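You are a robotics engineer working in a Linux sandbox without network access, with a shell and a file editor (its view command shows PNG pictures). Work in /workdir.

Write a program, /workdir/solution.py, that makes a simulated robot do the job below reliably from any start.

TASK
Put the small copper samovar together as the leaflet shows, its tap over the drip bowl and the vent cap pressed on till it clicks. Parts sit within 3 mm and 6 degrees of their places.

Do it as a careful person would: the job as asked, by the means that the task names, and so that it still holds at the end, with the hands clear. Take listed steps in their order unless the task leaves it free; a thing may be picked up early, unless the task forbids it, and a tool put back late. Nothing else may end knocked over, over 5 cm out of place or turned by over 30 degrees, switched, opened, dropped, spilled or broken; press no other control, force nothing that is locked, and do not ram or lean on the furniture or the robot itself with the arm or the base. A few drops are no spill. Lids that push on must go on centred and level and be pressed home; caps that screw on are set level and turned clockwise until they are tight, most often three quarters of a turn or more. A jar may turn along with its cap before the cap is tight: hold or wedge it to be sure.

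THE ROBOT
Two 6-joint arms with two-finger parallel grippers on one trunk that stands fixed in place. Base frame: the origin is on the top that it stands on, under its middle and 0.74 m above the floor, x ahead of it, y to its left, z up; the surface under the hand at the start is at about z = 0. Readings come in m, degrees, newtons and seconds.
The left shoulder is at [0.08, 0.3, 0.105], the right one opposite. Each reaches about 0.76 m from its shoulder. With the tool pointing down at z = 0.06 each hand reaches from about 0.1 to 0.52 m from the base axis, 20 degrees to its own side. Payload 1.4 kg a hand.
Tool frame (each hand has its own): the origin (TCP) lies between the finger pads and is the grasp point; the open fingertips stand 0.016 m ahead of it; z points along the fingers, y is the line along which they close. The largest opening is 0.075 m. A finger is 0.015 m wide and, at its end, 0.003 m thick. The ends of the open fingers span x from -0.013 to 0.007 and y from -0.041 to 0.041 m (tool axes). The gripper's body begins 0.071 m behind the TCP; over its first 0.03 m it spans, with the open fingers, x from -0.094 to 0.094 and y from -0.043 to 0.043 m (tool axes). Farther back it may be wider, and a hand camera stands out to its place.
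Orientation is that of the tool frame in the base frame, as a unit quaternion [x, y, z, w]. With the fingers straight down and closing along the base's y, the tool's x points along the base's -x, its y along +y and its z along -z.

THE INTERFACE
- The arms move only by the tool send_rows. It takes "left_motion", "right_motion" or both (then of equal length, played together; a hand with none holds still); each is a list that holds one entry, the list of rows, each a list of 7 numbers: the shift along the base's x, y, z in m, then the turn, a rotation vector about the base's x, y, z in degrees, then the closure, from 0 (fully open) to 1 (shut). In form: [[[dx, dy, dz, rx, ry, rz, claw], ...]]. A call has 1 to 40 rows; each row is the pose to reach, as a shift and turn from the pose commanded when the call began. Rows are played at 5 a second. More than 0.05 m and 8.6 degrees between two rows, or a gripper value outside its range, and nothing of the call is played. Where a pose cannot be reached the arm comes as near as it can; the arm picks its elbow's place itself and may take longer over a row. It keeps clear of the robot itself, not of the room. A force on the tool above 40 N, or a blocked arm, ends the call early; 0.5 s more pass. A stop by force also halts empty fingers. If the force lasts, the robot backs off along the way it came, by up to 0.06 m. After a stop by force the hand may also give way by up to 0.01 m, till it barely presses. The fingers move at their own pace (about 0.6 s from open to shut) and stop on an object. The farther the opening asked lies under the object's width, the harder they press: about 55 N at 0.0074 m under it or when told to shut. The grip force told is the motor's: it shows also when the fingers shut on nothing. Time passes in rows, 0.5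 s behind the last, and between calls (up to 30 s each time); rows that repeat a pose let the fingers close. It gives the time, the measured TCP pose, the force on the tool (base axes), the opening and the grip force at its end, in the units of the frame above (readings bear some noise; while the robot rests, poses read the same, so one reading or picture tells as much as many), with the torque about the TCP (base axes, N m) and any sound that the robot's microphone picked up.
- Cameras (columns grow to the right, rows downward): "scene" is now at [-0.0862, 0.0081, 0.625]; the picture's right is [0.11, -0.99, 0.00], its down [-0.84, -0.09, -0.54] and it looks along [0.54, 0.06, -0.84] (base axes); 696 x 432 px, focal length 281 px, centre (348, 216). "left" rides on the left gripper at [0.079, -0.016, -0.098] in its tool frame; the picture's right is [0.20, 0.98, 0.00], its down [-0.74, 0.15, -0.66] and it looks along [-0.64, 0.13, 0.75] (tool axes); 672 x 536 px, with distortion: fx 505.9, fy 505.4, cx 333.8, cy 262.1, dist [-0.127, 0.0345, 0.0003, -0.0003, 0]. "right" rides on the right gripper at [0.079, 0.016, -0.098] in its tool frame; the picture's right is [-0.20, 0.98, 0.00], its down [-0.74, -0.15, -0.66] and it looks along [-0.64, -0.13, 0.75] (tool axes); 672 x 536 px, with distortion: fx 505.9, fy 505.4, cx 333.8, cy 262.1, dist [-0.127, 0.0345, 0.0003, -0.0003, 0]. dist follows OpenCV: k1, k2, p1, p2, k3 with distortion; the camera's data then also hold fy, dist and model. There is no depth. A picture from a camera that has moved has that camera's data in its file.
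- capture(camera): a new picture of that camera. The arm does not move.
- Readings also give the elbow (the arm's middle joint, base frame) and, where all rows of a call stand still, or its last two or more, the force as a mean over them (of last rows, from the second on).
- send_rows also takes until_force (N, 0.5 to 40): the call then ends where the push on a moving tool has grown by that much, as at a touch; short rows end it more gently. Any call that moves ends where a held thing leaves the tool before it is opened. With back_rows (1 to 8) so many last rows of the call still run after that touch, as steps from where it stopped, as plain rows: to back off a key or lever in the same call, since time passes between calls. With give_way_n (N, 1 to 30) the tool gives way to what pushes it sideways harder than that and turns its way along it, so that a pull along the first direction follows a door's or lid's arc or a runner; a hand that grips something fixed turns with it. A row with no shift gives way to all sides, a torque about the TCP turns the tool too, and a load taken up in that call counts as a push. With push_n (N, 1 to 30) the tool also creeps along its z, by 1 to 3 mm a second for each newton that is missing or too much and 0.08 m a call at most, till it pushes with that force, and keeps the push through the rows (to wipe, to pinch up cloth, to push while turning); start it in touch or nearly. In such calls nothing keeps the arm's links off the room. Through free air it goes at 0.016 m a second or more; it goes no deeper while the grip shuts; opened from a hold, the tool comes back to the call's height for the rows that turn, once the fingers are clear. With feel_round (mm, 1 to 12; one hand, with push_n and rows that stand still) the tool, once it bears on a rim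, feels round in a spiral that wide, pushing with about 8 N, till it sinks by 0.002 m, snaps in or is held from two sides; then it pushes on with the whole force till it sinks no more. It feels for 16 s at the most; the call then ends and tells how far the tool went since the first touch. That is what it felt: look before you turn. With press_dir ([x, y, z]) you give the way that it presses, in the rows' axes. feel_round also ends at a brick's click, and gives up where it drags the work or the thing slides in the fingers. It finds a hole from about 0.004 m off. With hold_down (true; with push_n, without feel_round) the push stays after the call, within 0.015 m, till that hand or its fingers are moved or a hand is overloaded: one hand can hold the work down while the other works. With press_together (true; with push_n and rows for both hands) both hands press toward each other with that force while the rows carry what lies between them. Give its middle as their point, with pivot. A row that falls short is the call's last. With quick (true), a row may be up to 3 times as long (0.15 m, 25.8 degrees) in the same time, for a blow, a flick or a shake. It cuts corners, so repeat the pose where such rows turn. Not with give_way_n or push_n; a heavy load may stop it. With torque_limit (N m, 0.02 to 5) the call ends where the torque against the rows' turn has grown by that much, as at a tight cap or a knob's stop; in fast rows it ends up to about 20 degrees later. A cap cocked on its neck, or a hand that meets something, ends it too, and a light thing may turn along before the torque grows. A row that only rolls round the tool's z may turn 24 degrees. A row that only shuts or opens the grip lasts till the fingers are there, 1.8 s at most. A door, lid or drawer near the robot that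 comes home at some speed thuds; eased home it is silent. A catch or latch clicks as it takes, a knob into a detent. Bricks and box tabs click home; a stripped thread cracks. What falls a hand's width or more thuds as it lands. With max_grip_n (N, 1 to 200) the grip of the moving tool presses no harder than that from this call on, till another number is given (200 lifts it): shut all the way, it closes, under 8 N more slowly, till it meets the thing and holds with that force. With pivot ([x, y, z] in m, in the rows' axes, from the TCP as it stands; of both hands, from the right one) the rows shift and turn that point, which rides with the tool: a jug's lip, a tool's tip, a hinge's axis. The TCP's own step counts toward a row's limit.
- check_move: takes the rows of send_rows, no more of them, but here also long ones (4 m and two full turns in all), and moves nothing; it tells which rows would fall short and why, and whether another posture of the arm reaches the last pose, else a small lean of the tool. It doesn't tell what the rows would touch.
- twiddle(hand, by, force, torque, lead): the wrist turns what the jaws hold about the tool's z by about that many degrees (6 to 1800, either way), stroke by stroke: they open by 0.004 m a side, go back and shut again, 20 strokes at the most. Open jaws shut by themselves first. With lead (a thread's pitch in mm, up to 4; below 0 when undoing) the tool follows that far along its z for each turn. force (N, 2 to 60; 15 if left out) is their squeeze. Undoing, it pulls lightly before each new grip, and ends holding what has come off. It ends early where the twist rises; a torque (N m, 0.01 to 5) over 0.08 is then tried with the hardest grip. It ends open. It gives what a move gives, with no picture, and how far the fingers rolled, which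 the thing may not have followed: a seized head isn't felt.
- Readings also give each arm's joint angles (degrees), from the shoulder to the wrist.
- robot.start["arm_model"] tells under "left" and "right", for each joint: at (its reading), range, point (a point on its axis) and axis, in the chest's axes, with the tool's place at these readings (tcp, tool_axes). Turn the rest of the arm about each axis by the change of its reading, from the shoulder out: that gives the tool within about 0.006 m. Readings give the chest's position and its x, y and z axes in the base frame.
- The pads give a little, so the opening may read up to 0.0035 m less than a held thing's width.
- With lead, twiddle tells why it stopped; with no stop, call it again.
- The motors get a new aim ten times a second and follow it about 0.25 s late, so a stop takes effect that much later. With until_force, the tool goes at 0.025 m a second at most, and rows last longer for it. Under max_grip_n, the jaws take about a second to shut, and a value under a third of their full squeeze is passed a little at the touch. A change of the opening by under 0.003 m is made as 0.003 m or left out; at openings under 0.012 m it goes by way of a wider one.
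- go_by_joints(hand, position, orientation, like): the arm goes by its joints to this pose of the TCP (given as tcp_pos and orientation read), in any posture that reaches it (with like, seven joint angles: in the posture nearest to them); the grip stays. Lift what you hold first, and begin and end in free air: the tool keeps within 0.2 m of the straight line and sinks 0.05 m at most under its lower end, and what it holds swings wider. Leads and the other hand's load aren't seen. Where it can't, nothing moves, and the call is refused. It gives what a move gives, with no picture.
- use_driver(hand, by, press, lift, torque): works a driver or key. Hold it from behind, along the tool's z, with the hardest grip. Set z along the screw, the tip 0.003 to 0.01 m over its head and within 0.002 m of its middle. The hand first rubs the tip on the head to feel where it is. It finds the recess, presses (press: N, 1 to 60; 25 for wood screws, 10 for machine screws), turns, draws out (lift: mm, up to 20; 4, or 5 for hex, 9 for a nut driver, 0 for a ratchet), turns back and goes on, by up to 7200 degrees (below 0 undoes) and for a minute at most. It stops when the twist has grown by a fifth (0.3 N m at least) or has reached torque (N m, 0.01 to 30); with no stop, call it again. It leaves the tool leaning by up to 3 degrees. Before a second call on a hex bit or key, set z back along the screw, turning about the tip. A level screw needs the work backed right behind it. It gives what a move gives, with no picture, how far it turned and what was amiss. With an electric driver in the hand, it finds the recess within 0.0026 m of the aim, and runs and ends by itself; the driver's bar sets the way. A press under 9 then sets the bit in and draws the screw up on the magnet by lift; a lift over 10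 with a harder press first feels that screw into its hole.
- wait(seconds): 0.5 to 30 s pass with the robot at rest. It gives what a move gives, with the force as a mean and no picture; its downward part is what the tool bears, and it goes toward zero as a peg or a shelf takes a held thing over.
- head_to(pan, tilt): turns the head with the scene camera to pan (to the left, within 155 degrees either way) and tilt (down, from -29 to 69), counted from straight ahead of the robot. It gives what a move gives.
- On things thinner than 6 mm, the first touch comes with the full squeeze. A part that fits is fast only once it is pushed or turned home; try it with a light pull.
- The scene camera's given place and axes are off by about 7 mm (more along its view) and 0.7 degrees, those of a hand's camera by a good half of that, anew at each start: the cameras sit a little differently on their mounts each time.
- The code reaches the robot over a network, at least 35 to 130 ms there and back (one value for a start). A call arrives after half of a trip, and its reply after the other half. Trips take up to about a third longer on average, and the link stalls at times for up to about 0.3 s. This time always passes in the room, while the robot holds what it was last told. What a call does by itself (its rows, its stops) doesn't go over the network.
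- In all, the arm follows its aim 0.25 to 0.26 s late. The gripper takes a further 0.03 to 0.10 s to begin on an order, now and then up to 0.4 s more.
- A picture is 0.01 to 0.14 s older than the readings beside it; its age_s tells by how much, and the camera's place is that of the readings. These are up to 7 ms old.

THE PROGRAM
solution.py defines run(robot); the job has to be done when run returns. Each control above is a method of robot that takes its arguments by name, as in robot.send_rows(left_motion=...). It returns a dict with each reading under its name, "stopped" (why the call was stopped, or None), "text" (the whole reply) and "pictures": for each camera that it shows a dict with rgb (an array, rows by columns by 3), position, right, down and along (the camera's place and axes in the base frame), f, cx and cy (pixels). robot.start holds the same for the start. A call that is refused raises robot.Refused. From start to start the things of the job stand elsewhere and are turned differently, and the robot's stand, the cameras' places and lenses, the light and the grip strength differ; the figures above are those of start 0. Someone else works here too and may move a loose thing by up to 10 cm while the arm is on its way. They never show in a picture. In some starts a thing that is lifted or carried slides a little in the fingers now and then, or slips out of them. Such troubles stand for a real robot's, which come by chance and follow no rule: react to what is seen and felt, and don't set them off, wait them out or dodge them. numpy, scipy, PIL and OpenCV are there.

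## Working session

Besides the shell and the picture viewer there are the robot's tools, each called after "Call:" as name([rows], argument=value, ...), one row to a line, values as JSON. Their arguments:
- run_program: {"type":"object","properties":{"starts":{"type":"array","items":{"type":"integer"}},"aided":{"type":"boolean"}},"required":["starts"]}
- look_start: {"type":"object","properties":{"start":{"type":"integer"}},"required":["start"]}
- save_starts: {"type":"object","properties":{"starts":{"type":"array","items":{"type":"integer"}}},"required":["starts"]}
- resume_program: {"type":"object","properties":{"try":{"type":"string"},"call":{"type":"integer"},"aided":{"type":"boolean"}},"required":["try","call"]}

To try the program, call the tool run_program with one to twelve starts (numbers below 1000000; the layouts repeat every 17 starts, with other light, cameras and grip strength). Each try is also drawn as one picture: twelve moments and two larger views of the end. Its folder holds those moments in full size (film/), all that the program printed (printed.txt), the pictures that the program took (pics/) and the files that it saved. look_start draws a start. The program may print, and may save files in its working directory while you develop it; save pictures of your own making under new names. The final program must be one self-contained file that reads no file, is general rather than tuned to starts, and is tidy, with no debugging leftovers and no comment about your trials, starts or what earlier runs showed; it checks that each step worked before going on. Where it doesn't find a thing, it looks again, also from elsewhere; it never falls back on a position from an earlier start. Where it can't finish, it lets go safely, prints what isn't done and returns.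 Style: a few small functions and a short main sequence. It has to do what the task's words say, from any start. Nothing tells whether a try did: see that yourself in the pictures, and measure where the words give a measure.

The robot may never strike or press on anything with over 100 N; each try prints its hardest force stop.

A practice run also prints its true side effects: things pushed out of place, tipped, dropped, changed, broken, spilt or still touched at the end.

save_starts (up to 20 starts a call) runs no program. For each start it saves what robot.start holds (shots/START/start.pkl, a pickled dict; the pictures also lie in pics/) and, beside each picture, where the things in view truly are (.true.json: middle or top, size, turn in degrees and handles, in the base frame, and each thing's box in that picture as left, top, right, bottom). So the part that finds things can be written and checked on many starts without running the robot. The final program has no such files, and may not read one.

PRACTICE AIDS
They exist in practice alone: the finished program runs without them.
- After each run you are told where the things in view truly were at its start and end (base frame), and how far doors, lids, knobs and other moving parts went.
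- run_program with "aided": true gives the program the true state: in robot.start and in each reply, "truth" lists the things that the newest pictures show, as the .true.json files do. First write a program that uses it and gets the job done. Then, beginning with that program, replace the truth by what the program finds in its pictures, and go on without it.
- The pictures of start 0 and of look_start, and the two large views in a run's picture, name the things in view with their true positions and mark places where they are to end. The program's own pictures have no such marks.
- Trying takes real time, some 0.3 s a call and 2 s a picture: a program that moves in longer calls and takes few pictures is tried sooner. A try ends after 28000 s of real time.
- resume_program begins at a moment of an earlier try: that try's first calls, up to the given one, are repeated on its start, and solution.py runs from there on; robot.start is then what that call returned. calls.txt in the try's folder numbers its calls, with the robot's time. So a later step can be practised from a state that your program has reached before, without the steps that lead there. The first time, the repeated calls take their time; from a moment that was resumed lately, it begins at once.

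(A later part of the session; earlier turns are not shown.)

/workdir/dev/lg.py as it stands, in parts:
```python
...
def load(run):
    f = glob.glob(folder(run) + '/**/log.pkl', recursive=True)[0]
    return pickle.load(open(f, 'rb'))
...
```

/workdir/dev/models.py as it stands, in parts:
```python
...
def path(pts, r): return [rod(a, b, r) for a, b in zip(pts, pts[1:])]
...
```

Call:
run_program(starts=[4012,4013,4014,4015,4016])

```text
start 4012: the program ran to its end; ended at 761 s after 392 calls; force stops 0; side effects: none; picture: runs/050_start4012/film.png
truly, at the start (base frame, m): iron grate middle [0.125, 0.156, 0.012], turned -170.0 degrees; brass drip bowl middle [0.17, 0.35, 0.013], turned -144.0 degrees; copper samovar tank middle [0.47, 0.3, 0.07], turned 165.0 degrees; brass tap key middle [0.551, -0.093, 0.022], turned -71.0 degrees; copper samovar lid middle [0.46, -0.03, 0.02], turned -90.0 degrees; brass crown middle [0.508, -0.168, 0.024], turned -12.0 degrees; small white teapot middle [0.449, -0.284, 0.028], turned 157.0 degrees; steel tea infuser middle [0.314, 0.384, 0.026], turned -93.0 degrees; small teapot lid middle [0.149, 0.01, 0.013], turned -65.0 degrees; brass vent cap middle [0.185, 0.246, 0.009], turned -155.0 degrees; samovar foot middle [0.36, 0.11, 0.028], turned -90.0 degrees; green tray middle [0.38, 0.11, 0.01], turned -90.0 degrees; samovar leaflet middle [0.705, 0.136, 0.193], turned -90.0 degrees
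truly, at the end (base frame, m): brass drip bowl middle [0.292, 0.109, 0.024], turned 156.0 degrees; copper samovar tank middle [0.374, 0.111, 0.104], turned -90.0 degrees; brass tap key middle [0.317, 0.11, 0.094], turned -93.0 degrees; copper samovar lid middle [0.401, 0.111, 0.138], turned -90.0 degrees; brass crown middle [0.4, 0.11, 0.166], turned 4.0 degrees; small white teapot middle [0.4, 0.11, 0.204], turned -89.0 degrees; steel tea infuser middle [0.399, 0.111, 0.222], turned -152.0 degrees; small teapot lid middle [0.399, 0.111, 0.248], turned -19.0 degrees
The samovar is put together.

start 4013: the program ran to its end; ended at 696 s after 380 calls; force stops 0; side effects: none; picture: runs/050_start4013/film.png
truly, at the start (base frame, m): iron grate middle [0.264, 0.155, 0.018], turned 70.0 degrees; brass drip bowl middle [0.251, 0.243, 0.019], turned 138.0 degrees; copper samovar tank middle [0.432, 0.193, 0.07], turned 81.0 degrees; brass tap key middle [0.141, 0.135, 0.022], turned 115.0 degrees; copper samovar lid middle [0.46, -0.13, 0.02], turned -90.0 degrees; brass crown middle [0.506, -0.248, 0.024], turned 109.0 degrees; small white teapot middle [0.375, -0.27, 0.034], turned -90.0 degrees; steel tea infuser middle [0.149, 0.054, 0.02], turned 139.0 degrees; small teapot lid middle [0.198, -0.107, 0.016], turned -43.0 degrees; brass vent cap middle [0.365, -0.139, 0.015], turned -121.0 degrees; samovar foot middle [0.36, 0.01, 0.028], turned -90.0 degrees; green tray middle [0.38, 0.01, 0.01], turned -90.0 degrees; samovar leaflet middle [0.702, 0.021, 0.193], turned -89.0 degrees
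truly, at the end (base frame, m): brass drip bowl middle [0.291, 0.01, 0.024], turned 78.0 degrees; copper samovar tank middle [0.373, 0.009, 0.104], turned -90.0 degrees; brass tap key middle [0.316, 0.009, 0.094], turned 91.0 degrees; copper samovar lid middle [0.401, 0.009, 0.138], turned -90.0 degrees; brass crown middle [0.4, 0.009, 0.166], turned 151.0 degrees; small white teapot middle [0.4, 0.01, 0.204], turned -90.0 degrees; steel tea infuser middle [0.401, 0.01, 0.222], turned 123.0 degrees; small teapot lid middle [0.401, 0.009, 0.248], turned 4.0 degrees
The samovar is put together.

start 4014: the program ran to its end; ended at 698 s after 375 calls; force stops 0; side effects: none; picture: runs/050_start4014/film.png
truly, at the start (base frame, m): iron grate middle [0.141, 0.206, 0.012], turned -90.0 degrees; brass drip bowl middle [0.219, 0.082, 0.019], turned 6.0 degrees; copper samovar tank middle [0.407, 0.228, 0.07], turned -106.0 degrees; brass tap key middle [0.183, -0.154, 0.028], turned 112.0 degrees; copper samovar lid middle [0.42, -0.248, 0.02], turned 0.0 degrees; brass crown middle [0.38, -0.428, 0.018], turned 153.0 degrees; small white teapot middle [0.261, -0.297, 0.034], turned 2.0 degrees; steel tea infuser middle [0.062, 0.11, 0.02], turned -31.0 degrees; small teapot lid middle [0.058, -0.15, 0.013], turned 34.0 degrees; brass vent cap middle [0.263, -0.193, 0.015], turned -155.0 degrees; samovar foot middle [0.31, -0.04, 0.028], turned -90.0 degrees; green tray middle [0.33, -0.04, 0.01], turned -90.0 degrees; samovar leaflet middle [0.651, -0.053, 0.193], turned -89.0 degrees
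truly, at the end (base frame, m): brass drip bowl middle [0.241, -0.04, 0.024], turned 6.0 degrees; copper samovar tank middle [0.324, -0.04, 0.104], turned -89.0 degrees; brass tap key middle [0.267, -0.041, 0.094], turned 89.0 degrees; copper samovar lid middle [0.351, -0.04, 0.138], turned -90.0 degrees; brass crown middle [0.35, -0.041, 0.166], turned -148.0 degrees; small white teapot middle [0.349, -0.041, 0.204], turned -90.0 degrees; steel tea infuser middle [0.35, -0.04, 0.222], turned -91.0 degrees; small teapot lid middle [0.35, -0.04, 0.248], turned 94.0 degrees; brass vent cap middle [0.394, -0.04, 0.143], turned 176.0 degrees
The samovar is put together.

start 4015: the program ran to its end; ended at 826 s after 437 calls; force stops 0; side effects: none; picture: runs/050_start4015/film.png
truly, at the start (base frame, m): iron grate middle [0.439, -0.043, 0.018], turned 56.0 degrees; brass drip bowl middle [0.12, -0.068, 0.013], turned -91.0 degrees; copper samovar tank middle [0.442, 0.091, 0.07], turned -92.0 degrees; copper samovar lid middle [0.46, -0.33, 0.02], turned -90.0 degrees; brass crown middle [0.481, -0.454, 0.024], turned -54.0 degrees; small white teapot middle [0.335, -0.567, 0.028], turned 54.0 degrees; steel tea infuser middle [0.308, -0.056, 0.026], turned -41.0 degrees; small teapot lid middle [0.112, -0.452, 0.013], turned 101.0 degrees; brass vent cap middle [0.144, -0.121, 0.009], turned 89.0 degrees; samovar foot middle [0.36, -0.19, 0.028], turned -90.0 degrees; green tray middle [0.38, -0.19, 0.01], turned -90.0 degrees; samovar leaflet middle [0.7, -0.185, 0.193], turned -89.0 degrees; brass weight of 500 g middle [0.25, 0.6, 0.039], turned 90.0 degrees
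truly, at the end (base frame, m): brass drip bowl middle [0.291, -0.19, 0.024], turned -120.0 degrees; copper samovar tank middle [0.374, -0.19, 0.104], turned -91.0 degrees; brass tap key middle [0.317, -0.189, 0.094], turned 90.0 degrees; copper samovar lid middle [0.4, -0.189, 0.138], turned -91.0 degrees; brass crown middle [0.4, -0.189, 0.166], turned -24.0 degrees; small white teapot middle [0.399, -0.189, 0.204], turned -91.0 degrees; steel tea infuser middle [0.399, -0.188, 0.222], turned -69.0 degrees; small teapot lid middle [0.4, -0.188, 0.248], turned 117.0 degrees; brass vent cap middle [0.443, -0.19, 0.143], turned 51.0 degrees; brass weight of 500 g middle [0.25, 0.6, 0.039], turned 90.0 degrees
The samovar is put together.

start 4016: the program ran to its end; ended at 724 s after 384 calls; force stops 0; side effects: none; picture: runs/050_start4016/film.png
truly, at the start (base frame, m): iron grate middle [0.317, 0.134, 0.018], turned 70.0 degrees; brass drip bowl middle [0.146, 0.153, 0.013], turned 130.0 degrees; copper samovar tank middle [0.401, 0.285, 0.07], turned -92.0 degrees; brass tap key middle [0.57, -0.192, 0.022], turned 177.0 degrees; copper samovar lid middle [0.46, -0.13, 0.02], turned -90.0 degrees; brass crown middle [0.433, -0.257, 0.024], turned -16.0 degrees; small white teapot middle [0.272, -0.222, 0.034], turned -1.0 degrees; steel tea infuser middle [0.458, 0.139, 0.026], turned 107.0 degrees; small teapot lid middle [0.374, -0.341, 0.013], turned 94.0 degrees; brass vent cap middle [0.178, -0.166, 0.009], turned -125.0 degrees; samovar foot middle [0.36, 0.01, 0.028], turned -90.0 degrees; green tray middle [0.38, 0.01, 0.01], turned -90.0 degrees; samovar leaflet middle [0.706, -0.003, 0.193], turned -91.0 degrees
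truly, at the end (base frame, m): brass drip bowl middle [0.291, 0.01, 0.024], turned 100.0 degrees; copper samovar tank middle [0.374, 0.01, 0.104], turned -89.0 degrees; brass tap key middle [0.316, 0.009, 0.094], turned -89.0 degrees; copper samovar lid middle [0.399, 0.009, 0.138], turned -90.0 degrees; brass crown middle [0.4, 0.01, 0.166], turned 15.0 degrees; small white teapot middle [0.4, 0.009, 0.204], turned -89.0 degrees; steel tea infuser middle [0.4, 0.009, 0.222], turned 92.0 degrees; small teapot lid middle [0.4, 0.01, 0.248], turned 99.0 degrees; brass vent cap middle [0.442, 0.009, 0.143], turned -139.0 degrees
The samovar is put together.
```

```bash
cd /workdir && cmp solution.py /tmp/good_049.py && echo same; for s in 4012 4013 4014 4015 4016; do echo "== $s"; cat runs/050_start$s/printed.txt; grep -n -i -E "click|snap|thud|left the|slid|slip" runs/050_start$s/calls.txt | head -20; done; ls runs/050_start4012 runs/050_start4012/film; ls runs/050_start4012/pics | tail -12; tail -25 runs/050_start4012/calls.txt | cut -c1-220
```

```text
same
== 4012
The samovar is put together.
== 4013
The samovar is put together.
== 4014
The samovar is put together.
== 4015
The samovar is put together.
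== 4016
The samovar is put together.
runs/050_start4012:
calls.txt
film
film.png
pics
printed.txt
solution.py

runs/050_start4012/film:
00_0s.png
01_24s.png
02_63s.png
03_90s.png
04_130s.png
05_156s.png
06_239s.png
07_302s.png
08_430s.png
09_534s.png
10_694s.png
11_761s.png
414_left.json
414_left.png
425_left.json
425_left.png
428_left.json
428_left.png
430_left.json
430_left.png
435_right.json
435_right.png
437_right.json
437_right.png
368 715.3 s capture
369 717.2 s send_rows
370 718.3 s send_rows
371 719.3 s send_rows
372 720.3 s send_rows
373 721.3 s send_rows
374 722.3 s send_rows
375 723.5 s send_rows
376 724.8 s send_rows
377 726.2 s send_rows
378 728.0 s send_rows
379 728.1 s capture
380 730.9 s send_rows
381 731.0 s capture
382 735.7 s send_rows
383 735.8 s capture
384 742.5 s send_rows
385 743.5 s send_rows
386 748.2 s send_rows
387 749.2 s send_rows
388 749.3 s capture
389 753.6 s send_rows
390 753.7 s capture
391 759.5 s send_rows
392 760.9 s send_rows
```

View /workdir/runs/050_start4012/film.png

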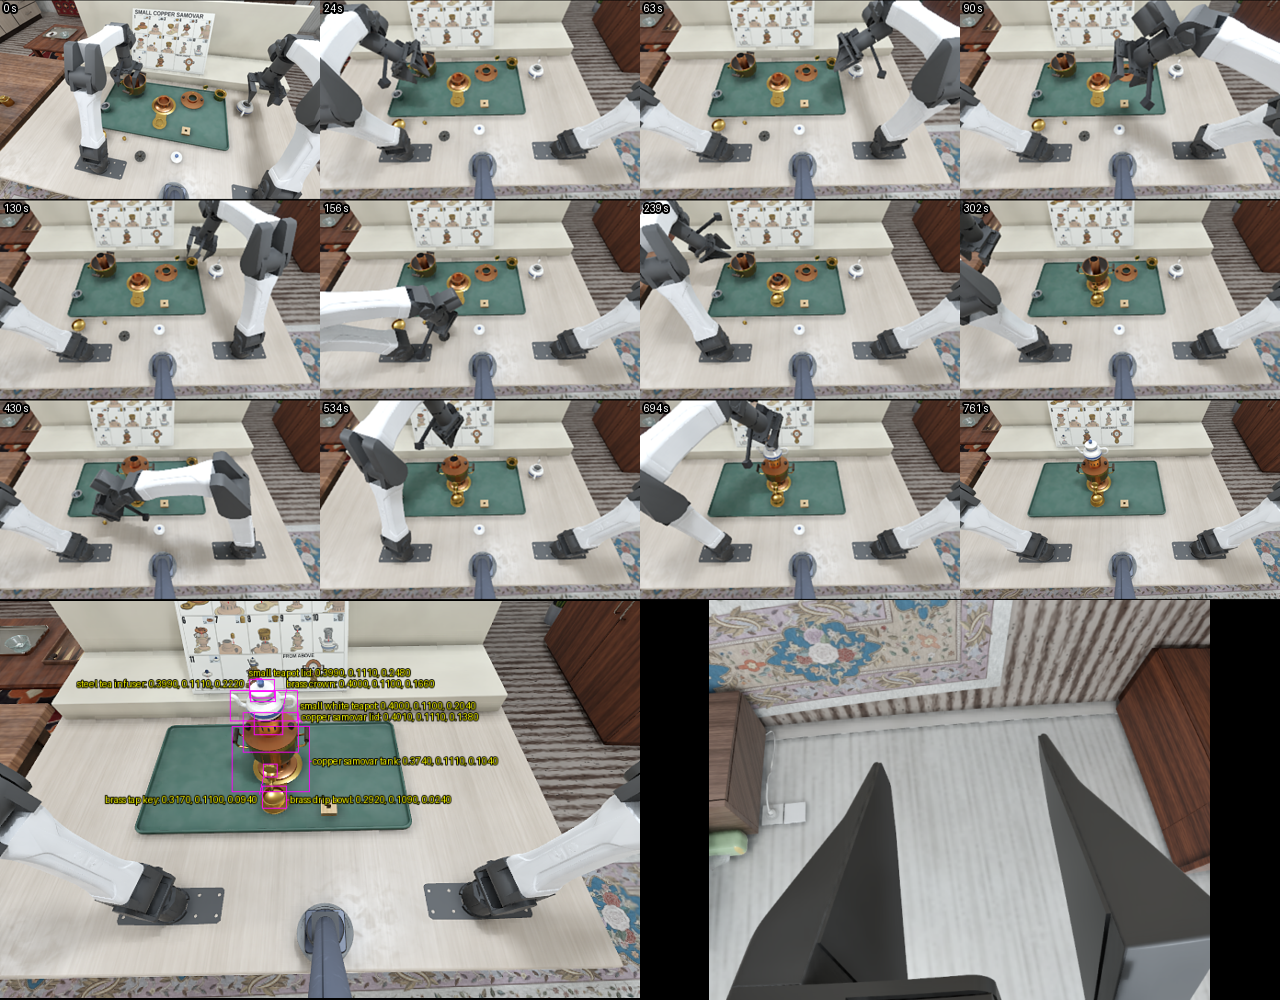

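```bash
cd /workdir && ls dev | head -100; ls -t /tmp/*.py 2>/dev/null | head; grep -n "print(" solution.py; for s in 4012 4013; do ls runs/050_start$s/pics/*.png | xargs -n1 basename | tr '\n' ' '; echo; done
```

```text
_par.py
_state.py
aided.py
arm0.py
ba.py
base0.py
best.py
bias.py
cal.pkl
cal0.py
cal1.py
cal2.py
capcrop.py
col.py
crop.py
d1.py
d2.py
d3.py
d4.py
d5.py
d6.py
d7.py
d8.py
data.py
drops.py
ed.py
endcrop.py
f0.py
f1.py
f2.py
fin.py
fl.py
flex.py
flex2.py
flip.py
furn.py
geo.py
hs.py
hv.py
jump.py
jump2.py
kfit.py
kfit2.py
kin.py
ky.py
lg.py
match.py
mk.py
models.py
mont.py
moves.py
mv.py
near.py
o1
o2
obs0.pkl
obs_11.pkl
obs_14.pkl
obs_6.pkl
ov.py
peek.py
pl.py
plansim.py
poses_bowl.pkl
poses_cap.pkl
poses_crown.pkl
poses_foot.pkl
poses_grate.pkl
poses_infuser.pkl
poses_key.pkl
poses_lid.pkl
poses_pot.pkl
poses_tank.pkl
poses_top.pkl
pr.py
probe.py
rep.py
replay.py
resume.py
rig.sh
seat.py
sf.sh
shape_bowl.json
shape_cap.json
shape_crown.json
shape_finger.json
shape_foot.json
shape_grate.json
shape_infuser.json
shape_key.json
shape_lid.json
shape_pot.json
shape_tank.json
shape_top.json
shapefit.py
shapes.json
shapes.py
sl.py
slips.py
st.py
/tmp/good_049.py
/tmp/t1.py
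/tmp/t3.py
/tmp/e6.py
/tmp/t2.py
/tmp/e5.py
/tmp/e4.py
/tmp/good_044.py
/tmp/e3.py
/tmp/r2.py
1644:                print(f'Trying again: {trouble}.')
1665:                print(f'Going back: the {part.name} has come off its place.')
1702:        print(f'Stopped: {trouble}.')
1705:    print(f'Not in place: {left}.' if left else 'The samovar is put together.')
000_left.png 000_right.png 000_scene.png 004_left.png 008_right.png 010_scene.png 013_left.png 016_left.png 020_left.png 023_left.png 026_left.png 033_right.png 037_right.png 041_right.png 044_right.png 048_right.png 052_scene.png 056_left.png 063_right.png 066_right.png 068_right.png 071_scene.png 075_left.png 077_left.png 083_left.png 085_left.png 088_left.png 102_left.png 105_left.png 107_left.png 113_left.png 115_left.png 117_left.png 127_left.png 130_left.png 132_left.png 137_left.png 142_left.png 144_left.png 148_right.png 164_left.png 170_right.png 172_right.png 178_right.png 180_right.png 182_right.png 193_right.png 195_right.png 199_right.png 201_right.png 203_right.png 208_right.png 211_right.png 213_right.png 235_right.png 238_right.png 240_right.png 248_right.png 251_right.png 253_right.png 260_right.png 266_left.png 268_left.png 273_left.png 275_left.png 277_left.png 285_left.png 287_left.png 289_left.png 305_left.png 309_left.png 314_right.png 316_right.png 323_right.png 325_right.png 327_right.png 344_right.png 346_right.png 348_right.png 354_right.png 357_right.png 359_right.png 369_right.png 371_right.png 376_left.png 378_left.png 383_left.png 385_left.png 387_left.png 401_left.png 403_left.png 405_left.png 410_left.png 412_left.png 414_left.png 425_left.png 428_left.png 430_left.png 435_right.png 437_right.png 
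000_left.png 000_right.png 000_scene.png 004_left.png 008_right.png 010_scene.png 013_left.png 016_left.png 019_left.png 023_left.png 025_left.png 032_right.png 035_right.png 039_right.png 042_right.png 045_right.png 049_scene.png 052_left.png 054_left.png 057_left.png 059_left.png 062_left.png 064_left.png 068_scene.png 072_left.png 074_left.png 082_left.png 085_left.png 087_left.png 101_left.png 104_left.png 106_left.png 114_left.png 116_left.png 119_left.png 128_left.png 131_left.png 133_left.png 141_left.png 144_left.png 146_left.png 157_left.png 163_right.png 165_right.png 170_right.png 173_right.png 175_right.png 178_left.png 194_right.png 196_right.png 199_right.png 201_right.png 207_right.png 209_right.png 211_right.png 220_right.png 222_right.png 224_right.png 230_right.png 232_right.png 234_right.png 251_right.png 253_right.png 255_right.png 261_right.png 263_right.png 265_right.png 273_right.png 279_left.png 281_left.png 293_left.png 299_right.png 301_right.png 307_right.png 309_right.png 312_right.png 323_right.png 325_right.png 327_right.png 332_right.png 335_right.png 337_right.png 349_right.png 351_right.png 353_right.png 356_right.png 363_right.png 365_right.png 367_right.png 383_right.png 389_left.png 391_left.png 396_left.png 398_left.png 400_left.png 410_left.png 412_left.png 414_left.png 419_right.png 421_right.png 
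```

```bash
cd /workdir && cat runs/050_start4012/pics/414_left.json; echo; sed -n '/^def run/,$p' solution.py; for s in $(seq 4007 4011); do echo "== $s"; cat runs/049_start$s/printed.txt; done
```

```text
{"position": [0.2712, 0.1593, 0.3106], "right": [0.3484, 0.9237, -0.1596], "down": [0.1807, 0.1009, 0.9783], "along": [0.9198, -0.3697, -0.1318], "f": 505.9, "cx": 333.8, "cy": 262.1, "fy": 505.4, "dist": [-0.127, 0.0345, 0.0003, -0.0003, 0], "model": "radial", "age_s": 0.028}
def run(robot):
    job = Job(robot)
    try:
        job.get_ready()
        for _ in range(3 * len(job.parts)):
            if job.undone():
                job.put_on(job.undone()[0])
                if not job.undone():
                    job.look_over()
                job.audit()
    except Trouble as trouble:
        print(f'Stopped: {trouble}.')
    job.finish()
    left = ', '.join(part.name for part in job.undone())
    print(f'Not in place: {left}.' if left else 'The samovar is put together.')
== 4007
Trying again: the fingers missed the infuser.
The samovar is put together.
== 4008
Trying again: the grate is not where it was.
The samovar is put together.
== 4009
The samovar is put together.
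== 4010
Trying again: stopped in row 4 (left hand): the held thing left the tool; the commanded pose is now the measured one.
Trying again: stopped in row 5 (right hand): the held thing left the tool; the commanded pose is now the measured one.
The samovar is put together.
== 4011
The samovar is put together.
```

```bash
cd /workdir && cat > /tmp/chk.py <<'E'
import json,glob,os,numpy as np,cv2
foot={4012:(.40,.11),4013:(.40,.01),4014:(.35,-.04),4015:(.40,-.19),4016:(.40,.01)}
def crops(s,P,half,lo,hi,maxd=.3):
    out=[]
    for j in sorted(glob.glob(f'runs/050_start{s}/pics/*.json')):
        if 'scene' in j or 'true' in j: continue
        n=int(os.path.basename(j)[:3])
        if not lo<=n<=hi: continue
        c=json.load(open(j)); d=np.array(P)-c['position']
        z=d@c['along']
        if z<.05 or z>maxd: continue
        x,y=d@c['right']/z,d@c['down']/z; r2=x*x+y*y
        if r2>.8: continue
        k=1+c['dist'][0]*r2+c['dist'][1]*r2*r2
        u,v=c['cx']+c['f']*x*k,c['cy']+c['f']*y*k
        if not(10<u<660 and 10<v<526): continue
        im=cv2.imread(j[:-5]+'.png'); h=int(c['f']*half/z)
        t=cv2.resize(cv2.getRectSubPix(im,(2*h,2*h),(u,v)),(200,200),interpolation=cv2.INTER_CUBIC)
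        cv2.putText(t,f'{s} {n}',(3,14),0,.5,(0,255,255),1); out.append(t)
    return out
def sheet(ts,name,w=8):
    ts=ts+[np.zeros((200,200,3),np.uint8)]*(-len(ts)%w)
    cv2.imwrite(name,np.vstack([np.hstack(ts[i:i+w]) for i in range(0,len(ts),w)]))
a=[]
for s in (4012,4013):
    x,y=foot[s]; t=crops(s,(x+.043,y,.143),.04,270,350)[:16]; a+=t+[np.zeros((200,200,3),np.uint8)]*(-len(t)%8)
sheet(a,'/tmp/cap050.png')
a=[]
for s in foot:
    x,y=foot[s]; t=crops(s,(x,y,.05),.05,85,190)[:8]; a+=t+[np.zeros((200,200,3),np.uint8)]*(-len(t)%8)
sheet(a,'/tmp/grate050.png')
E
python3 /tmp/chk.py
```

```text
(no output)
```

View /tmp/cap050.png

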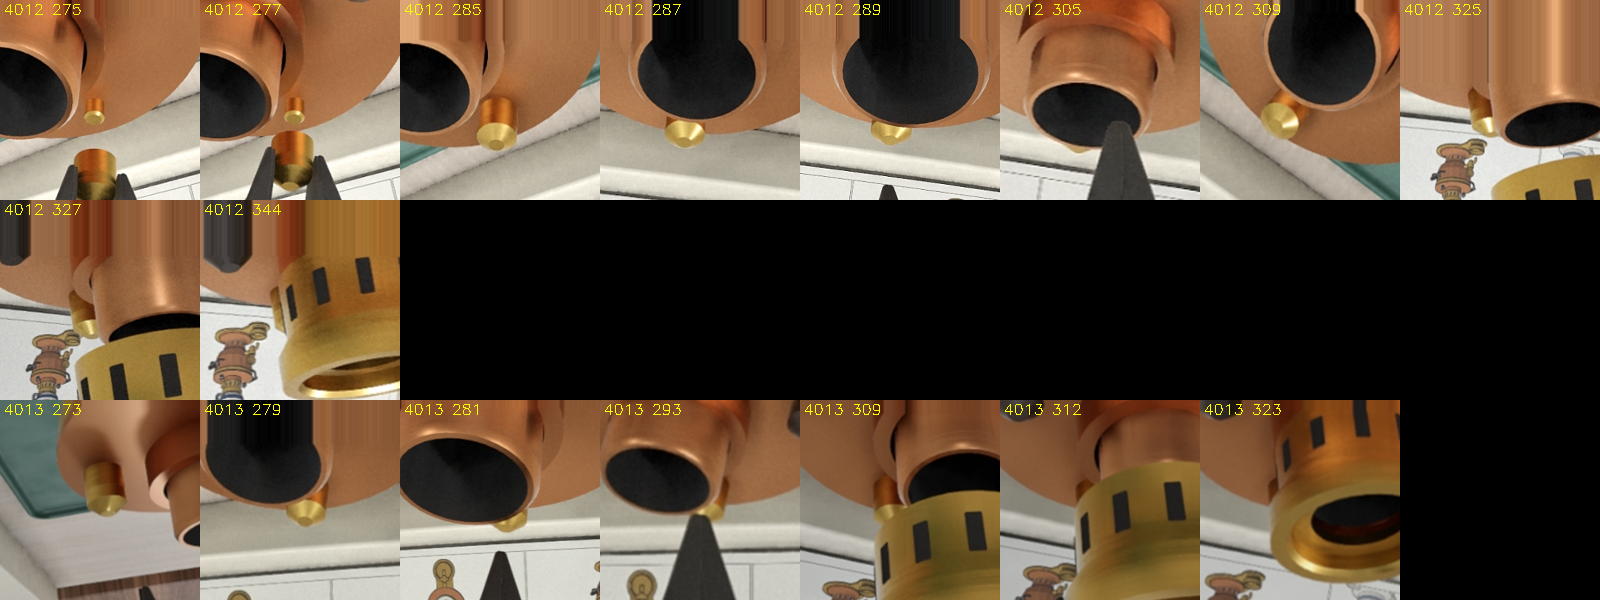

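View /tmp/grate050.png

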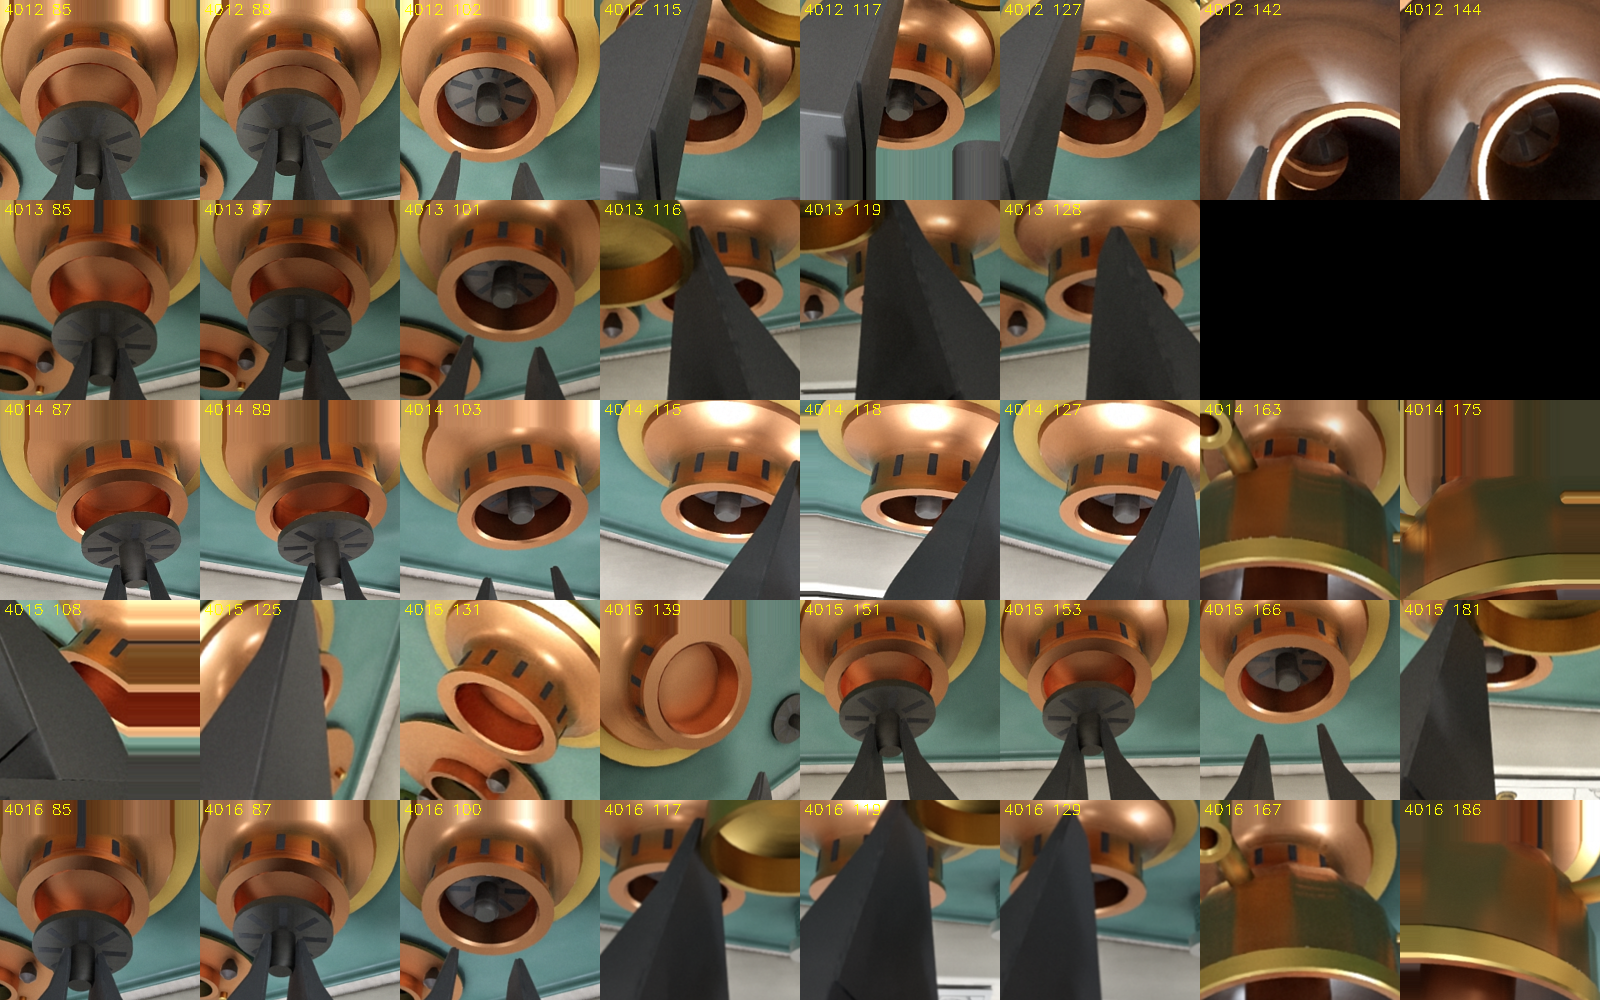

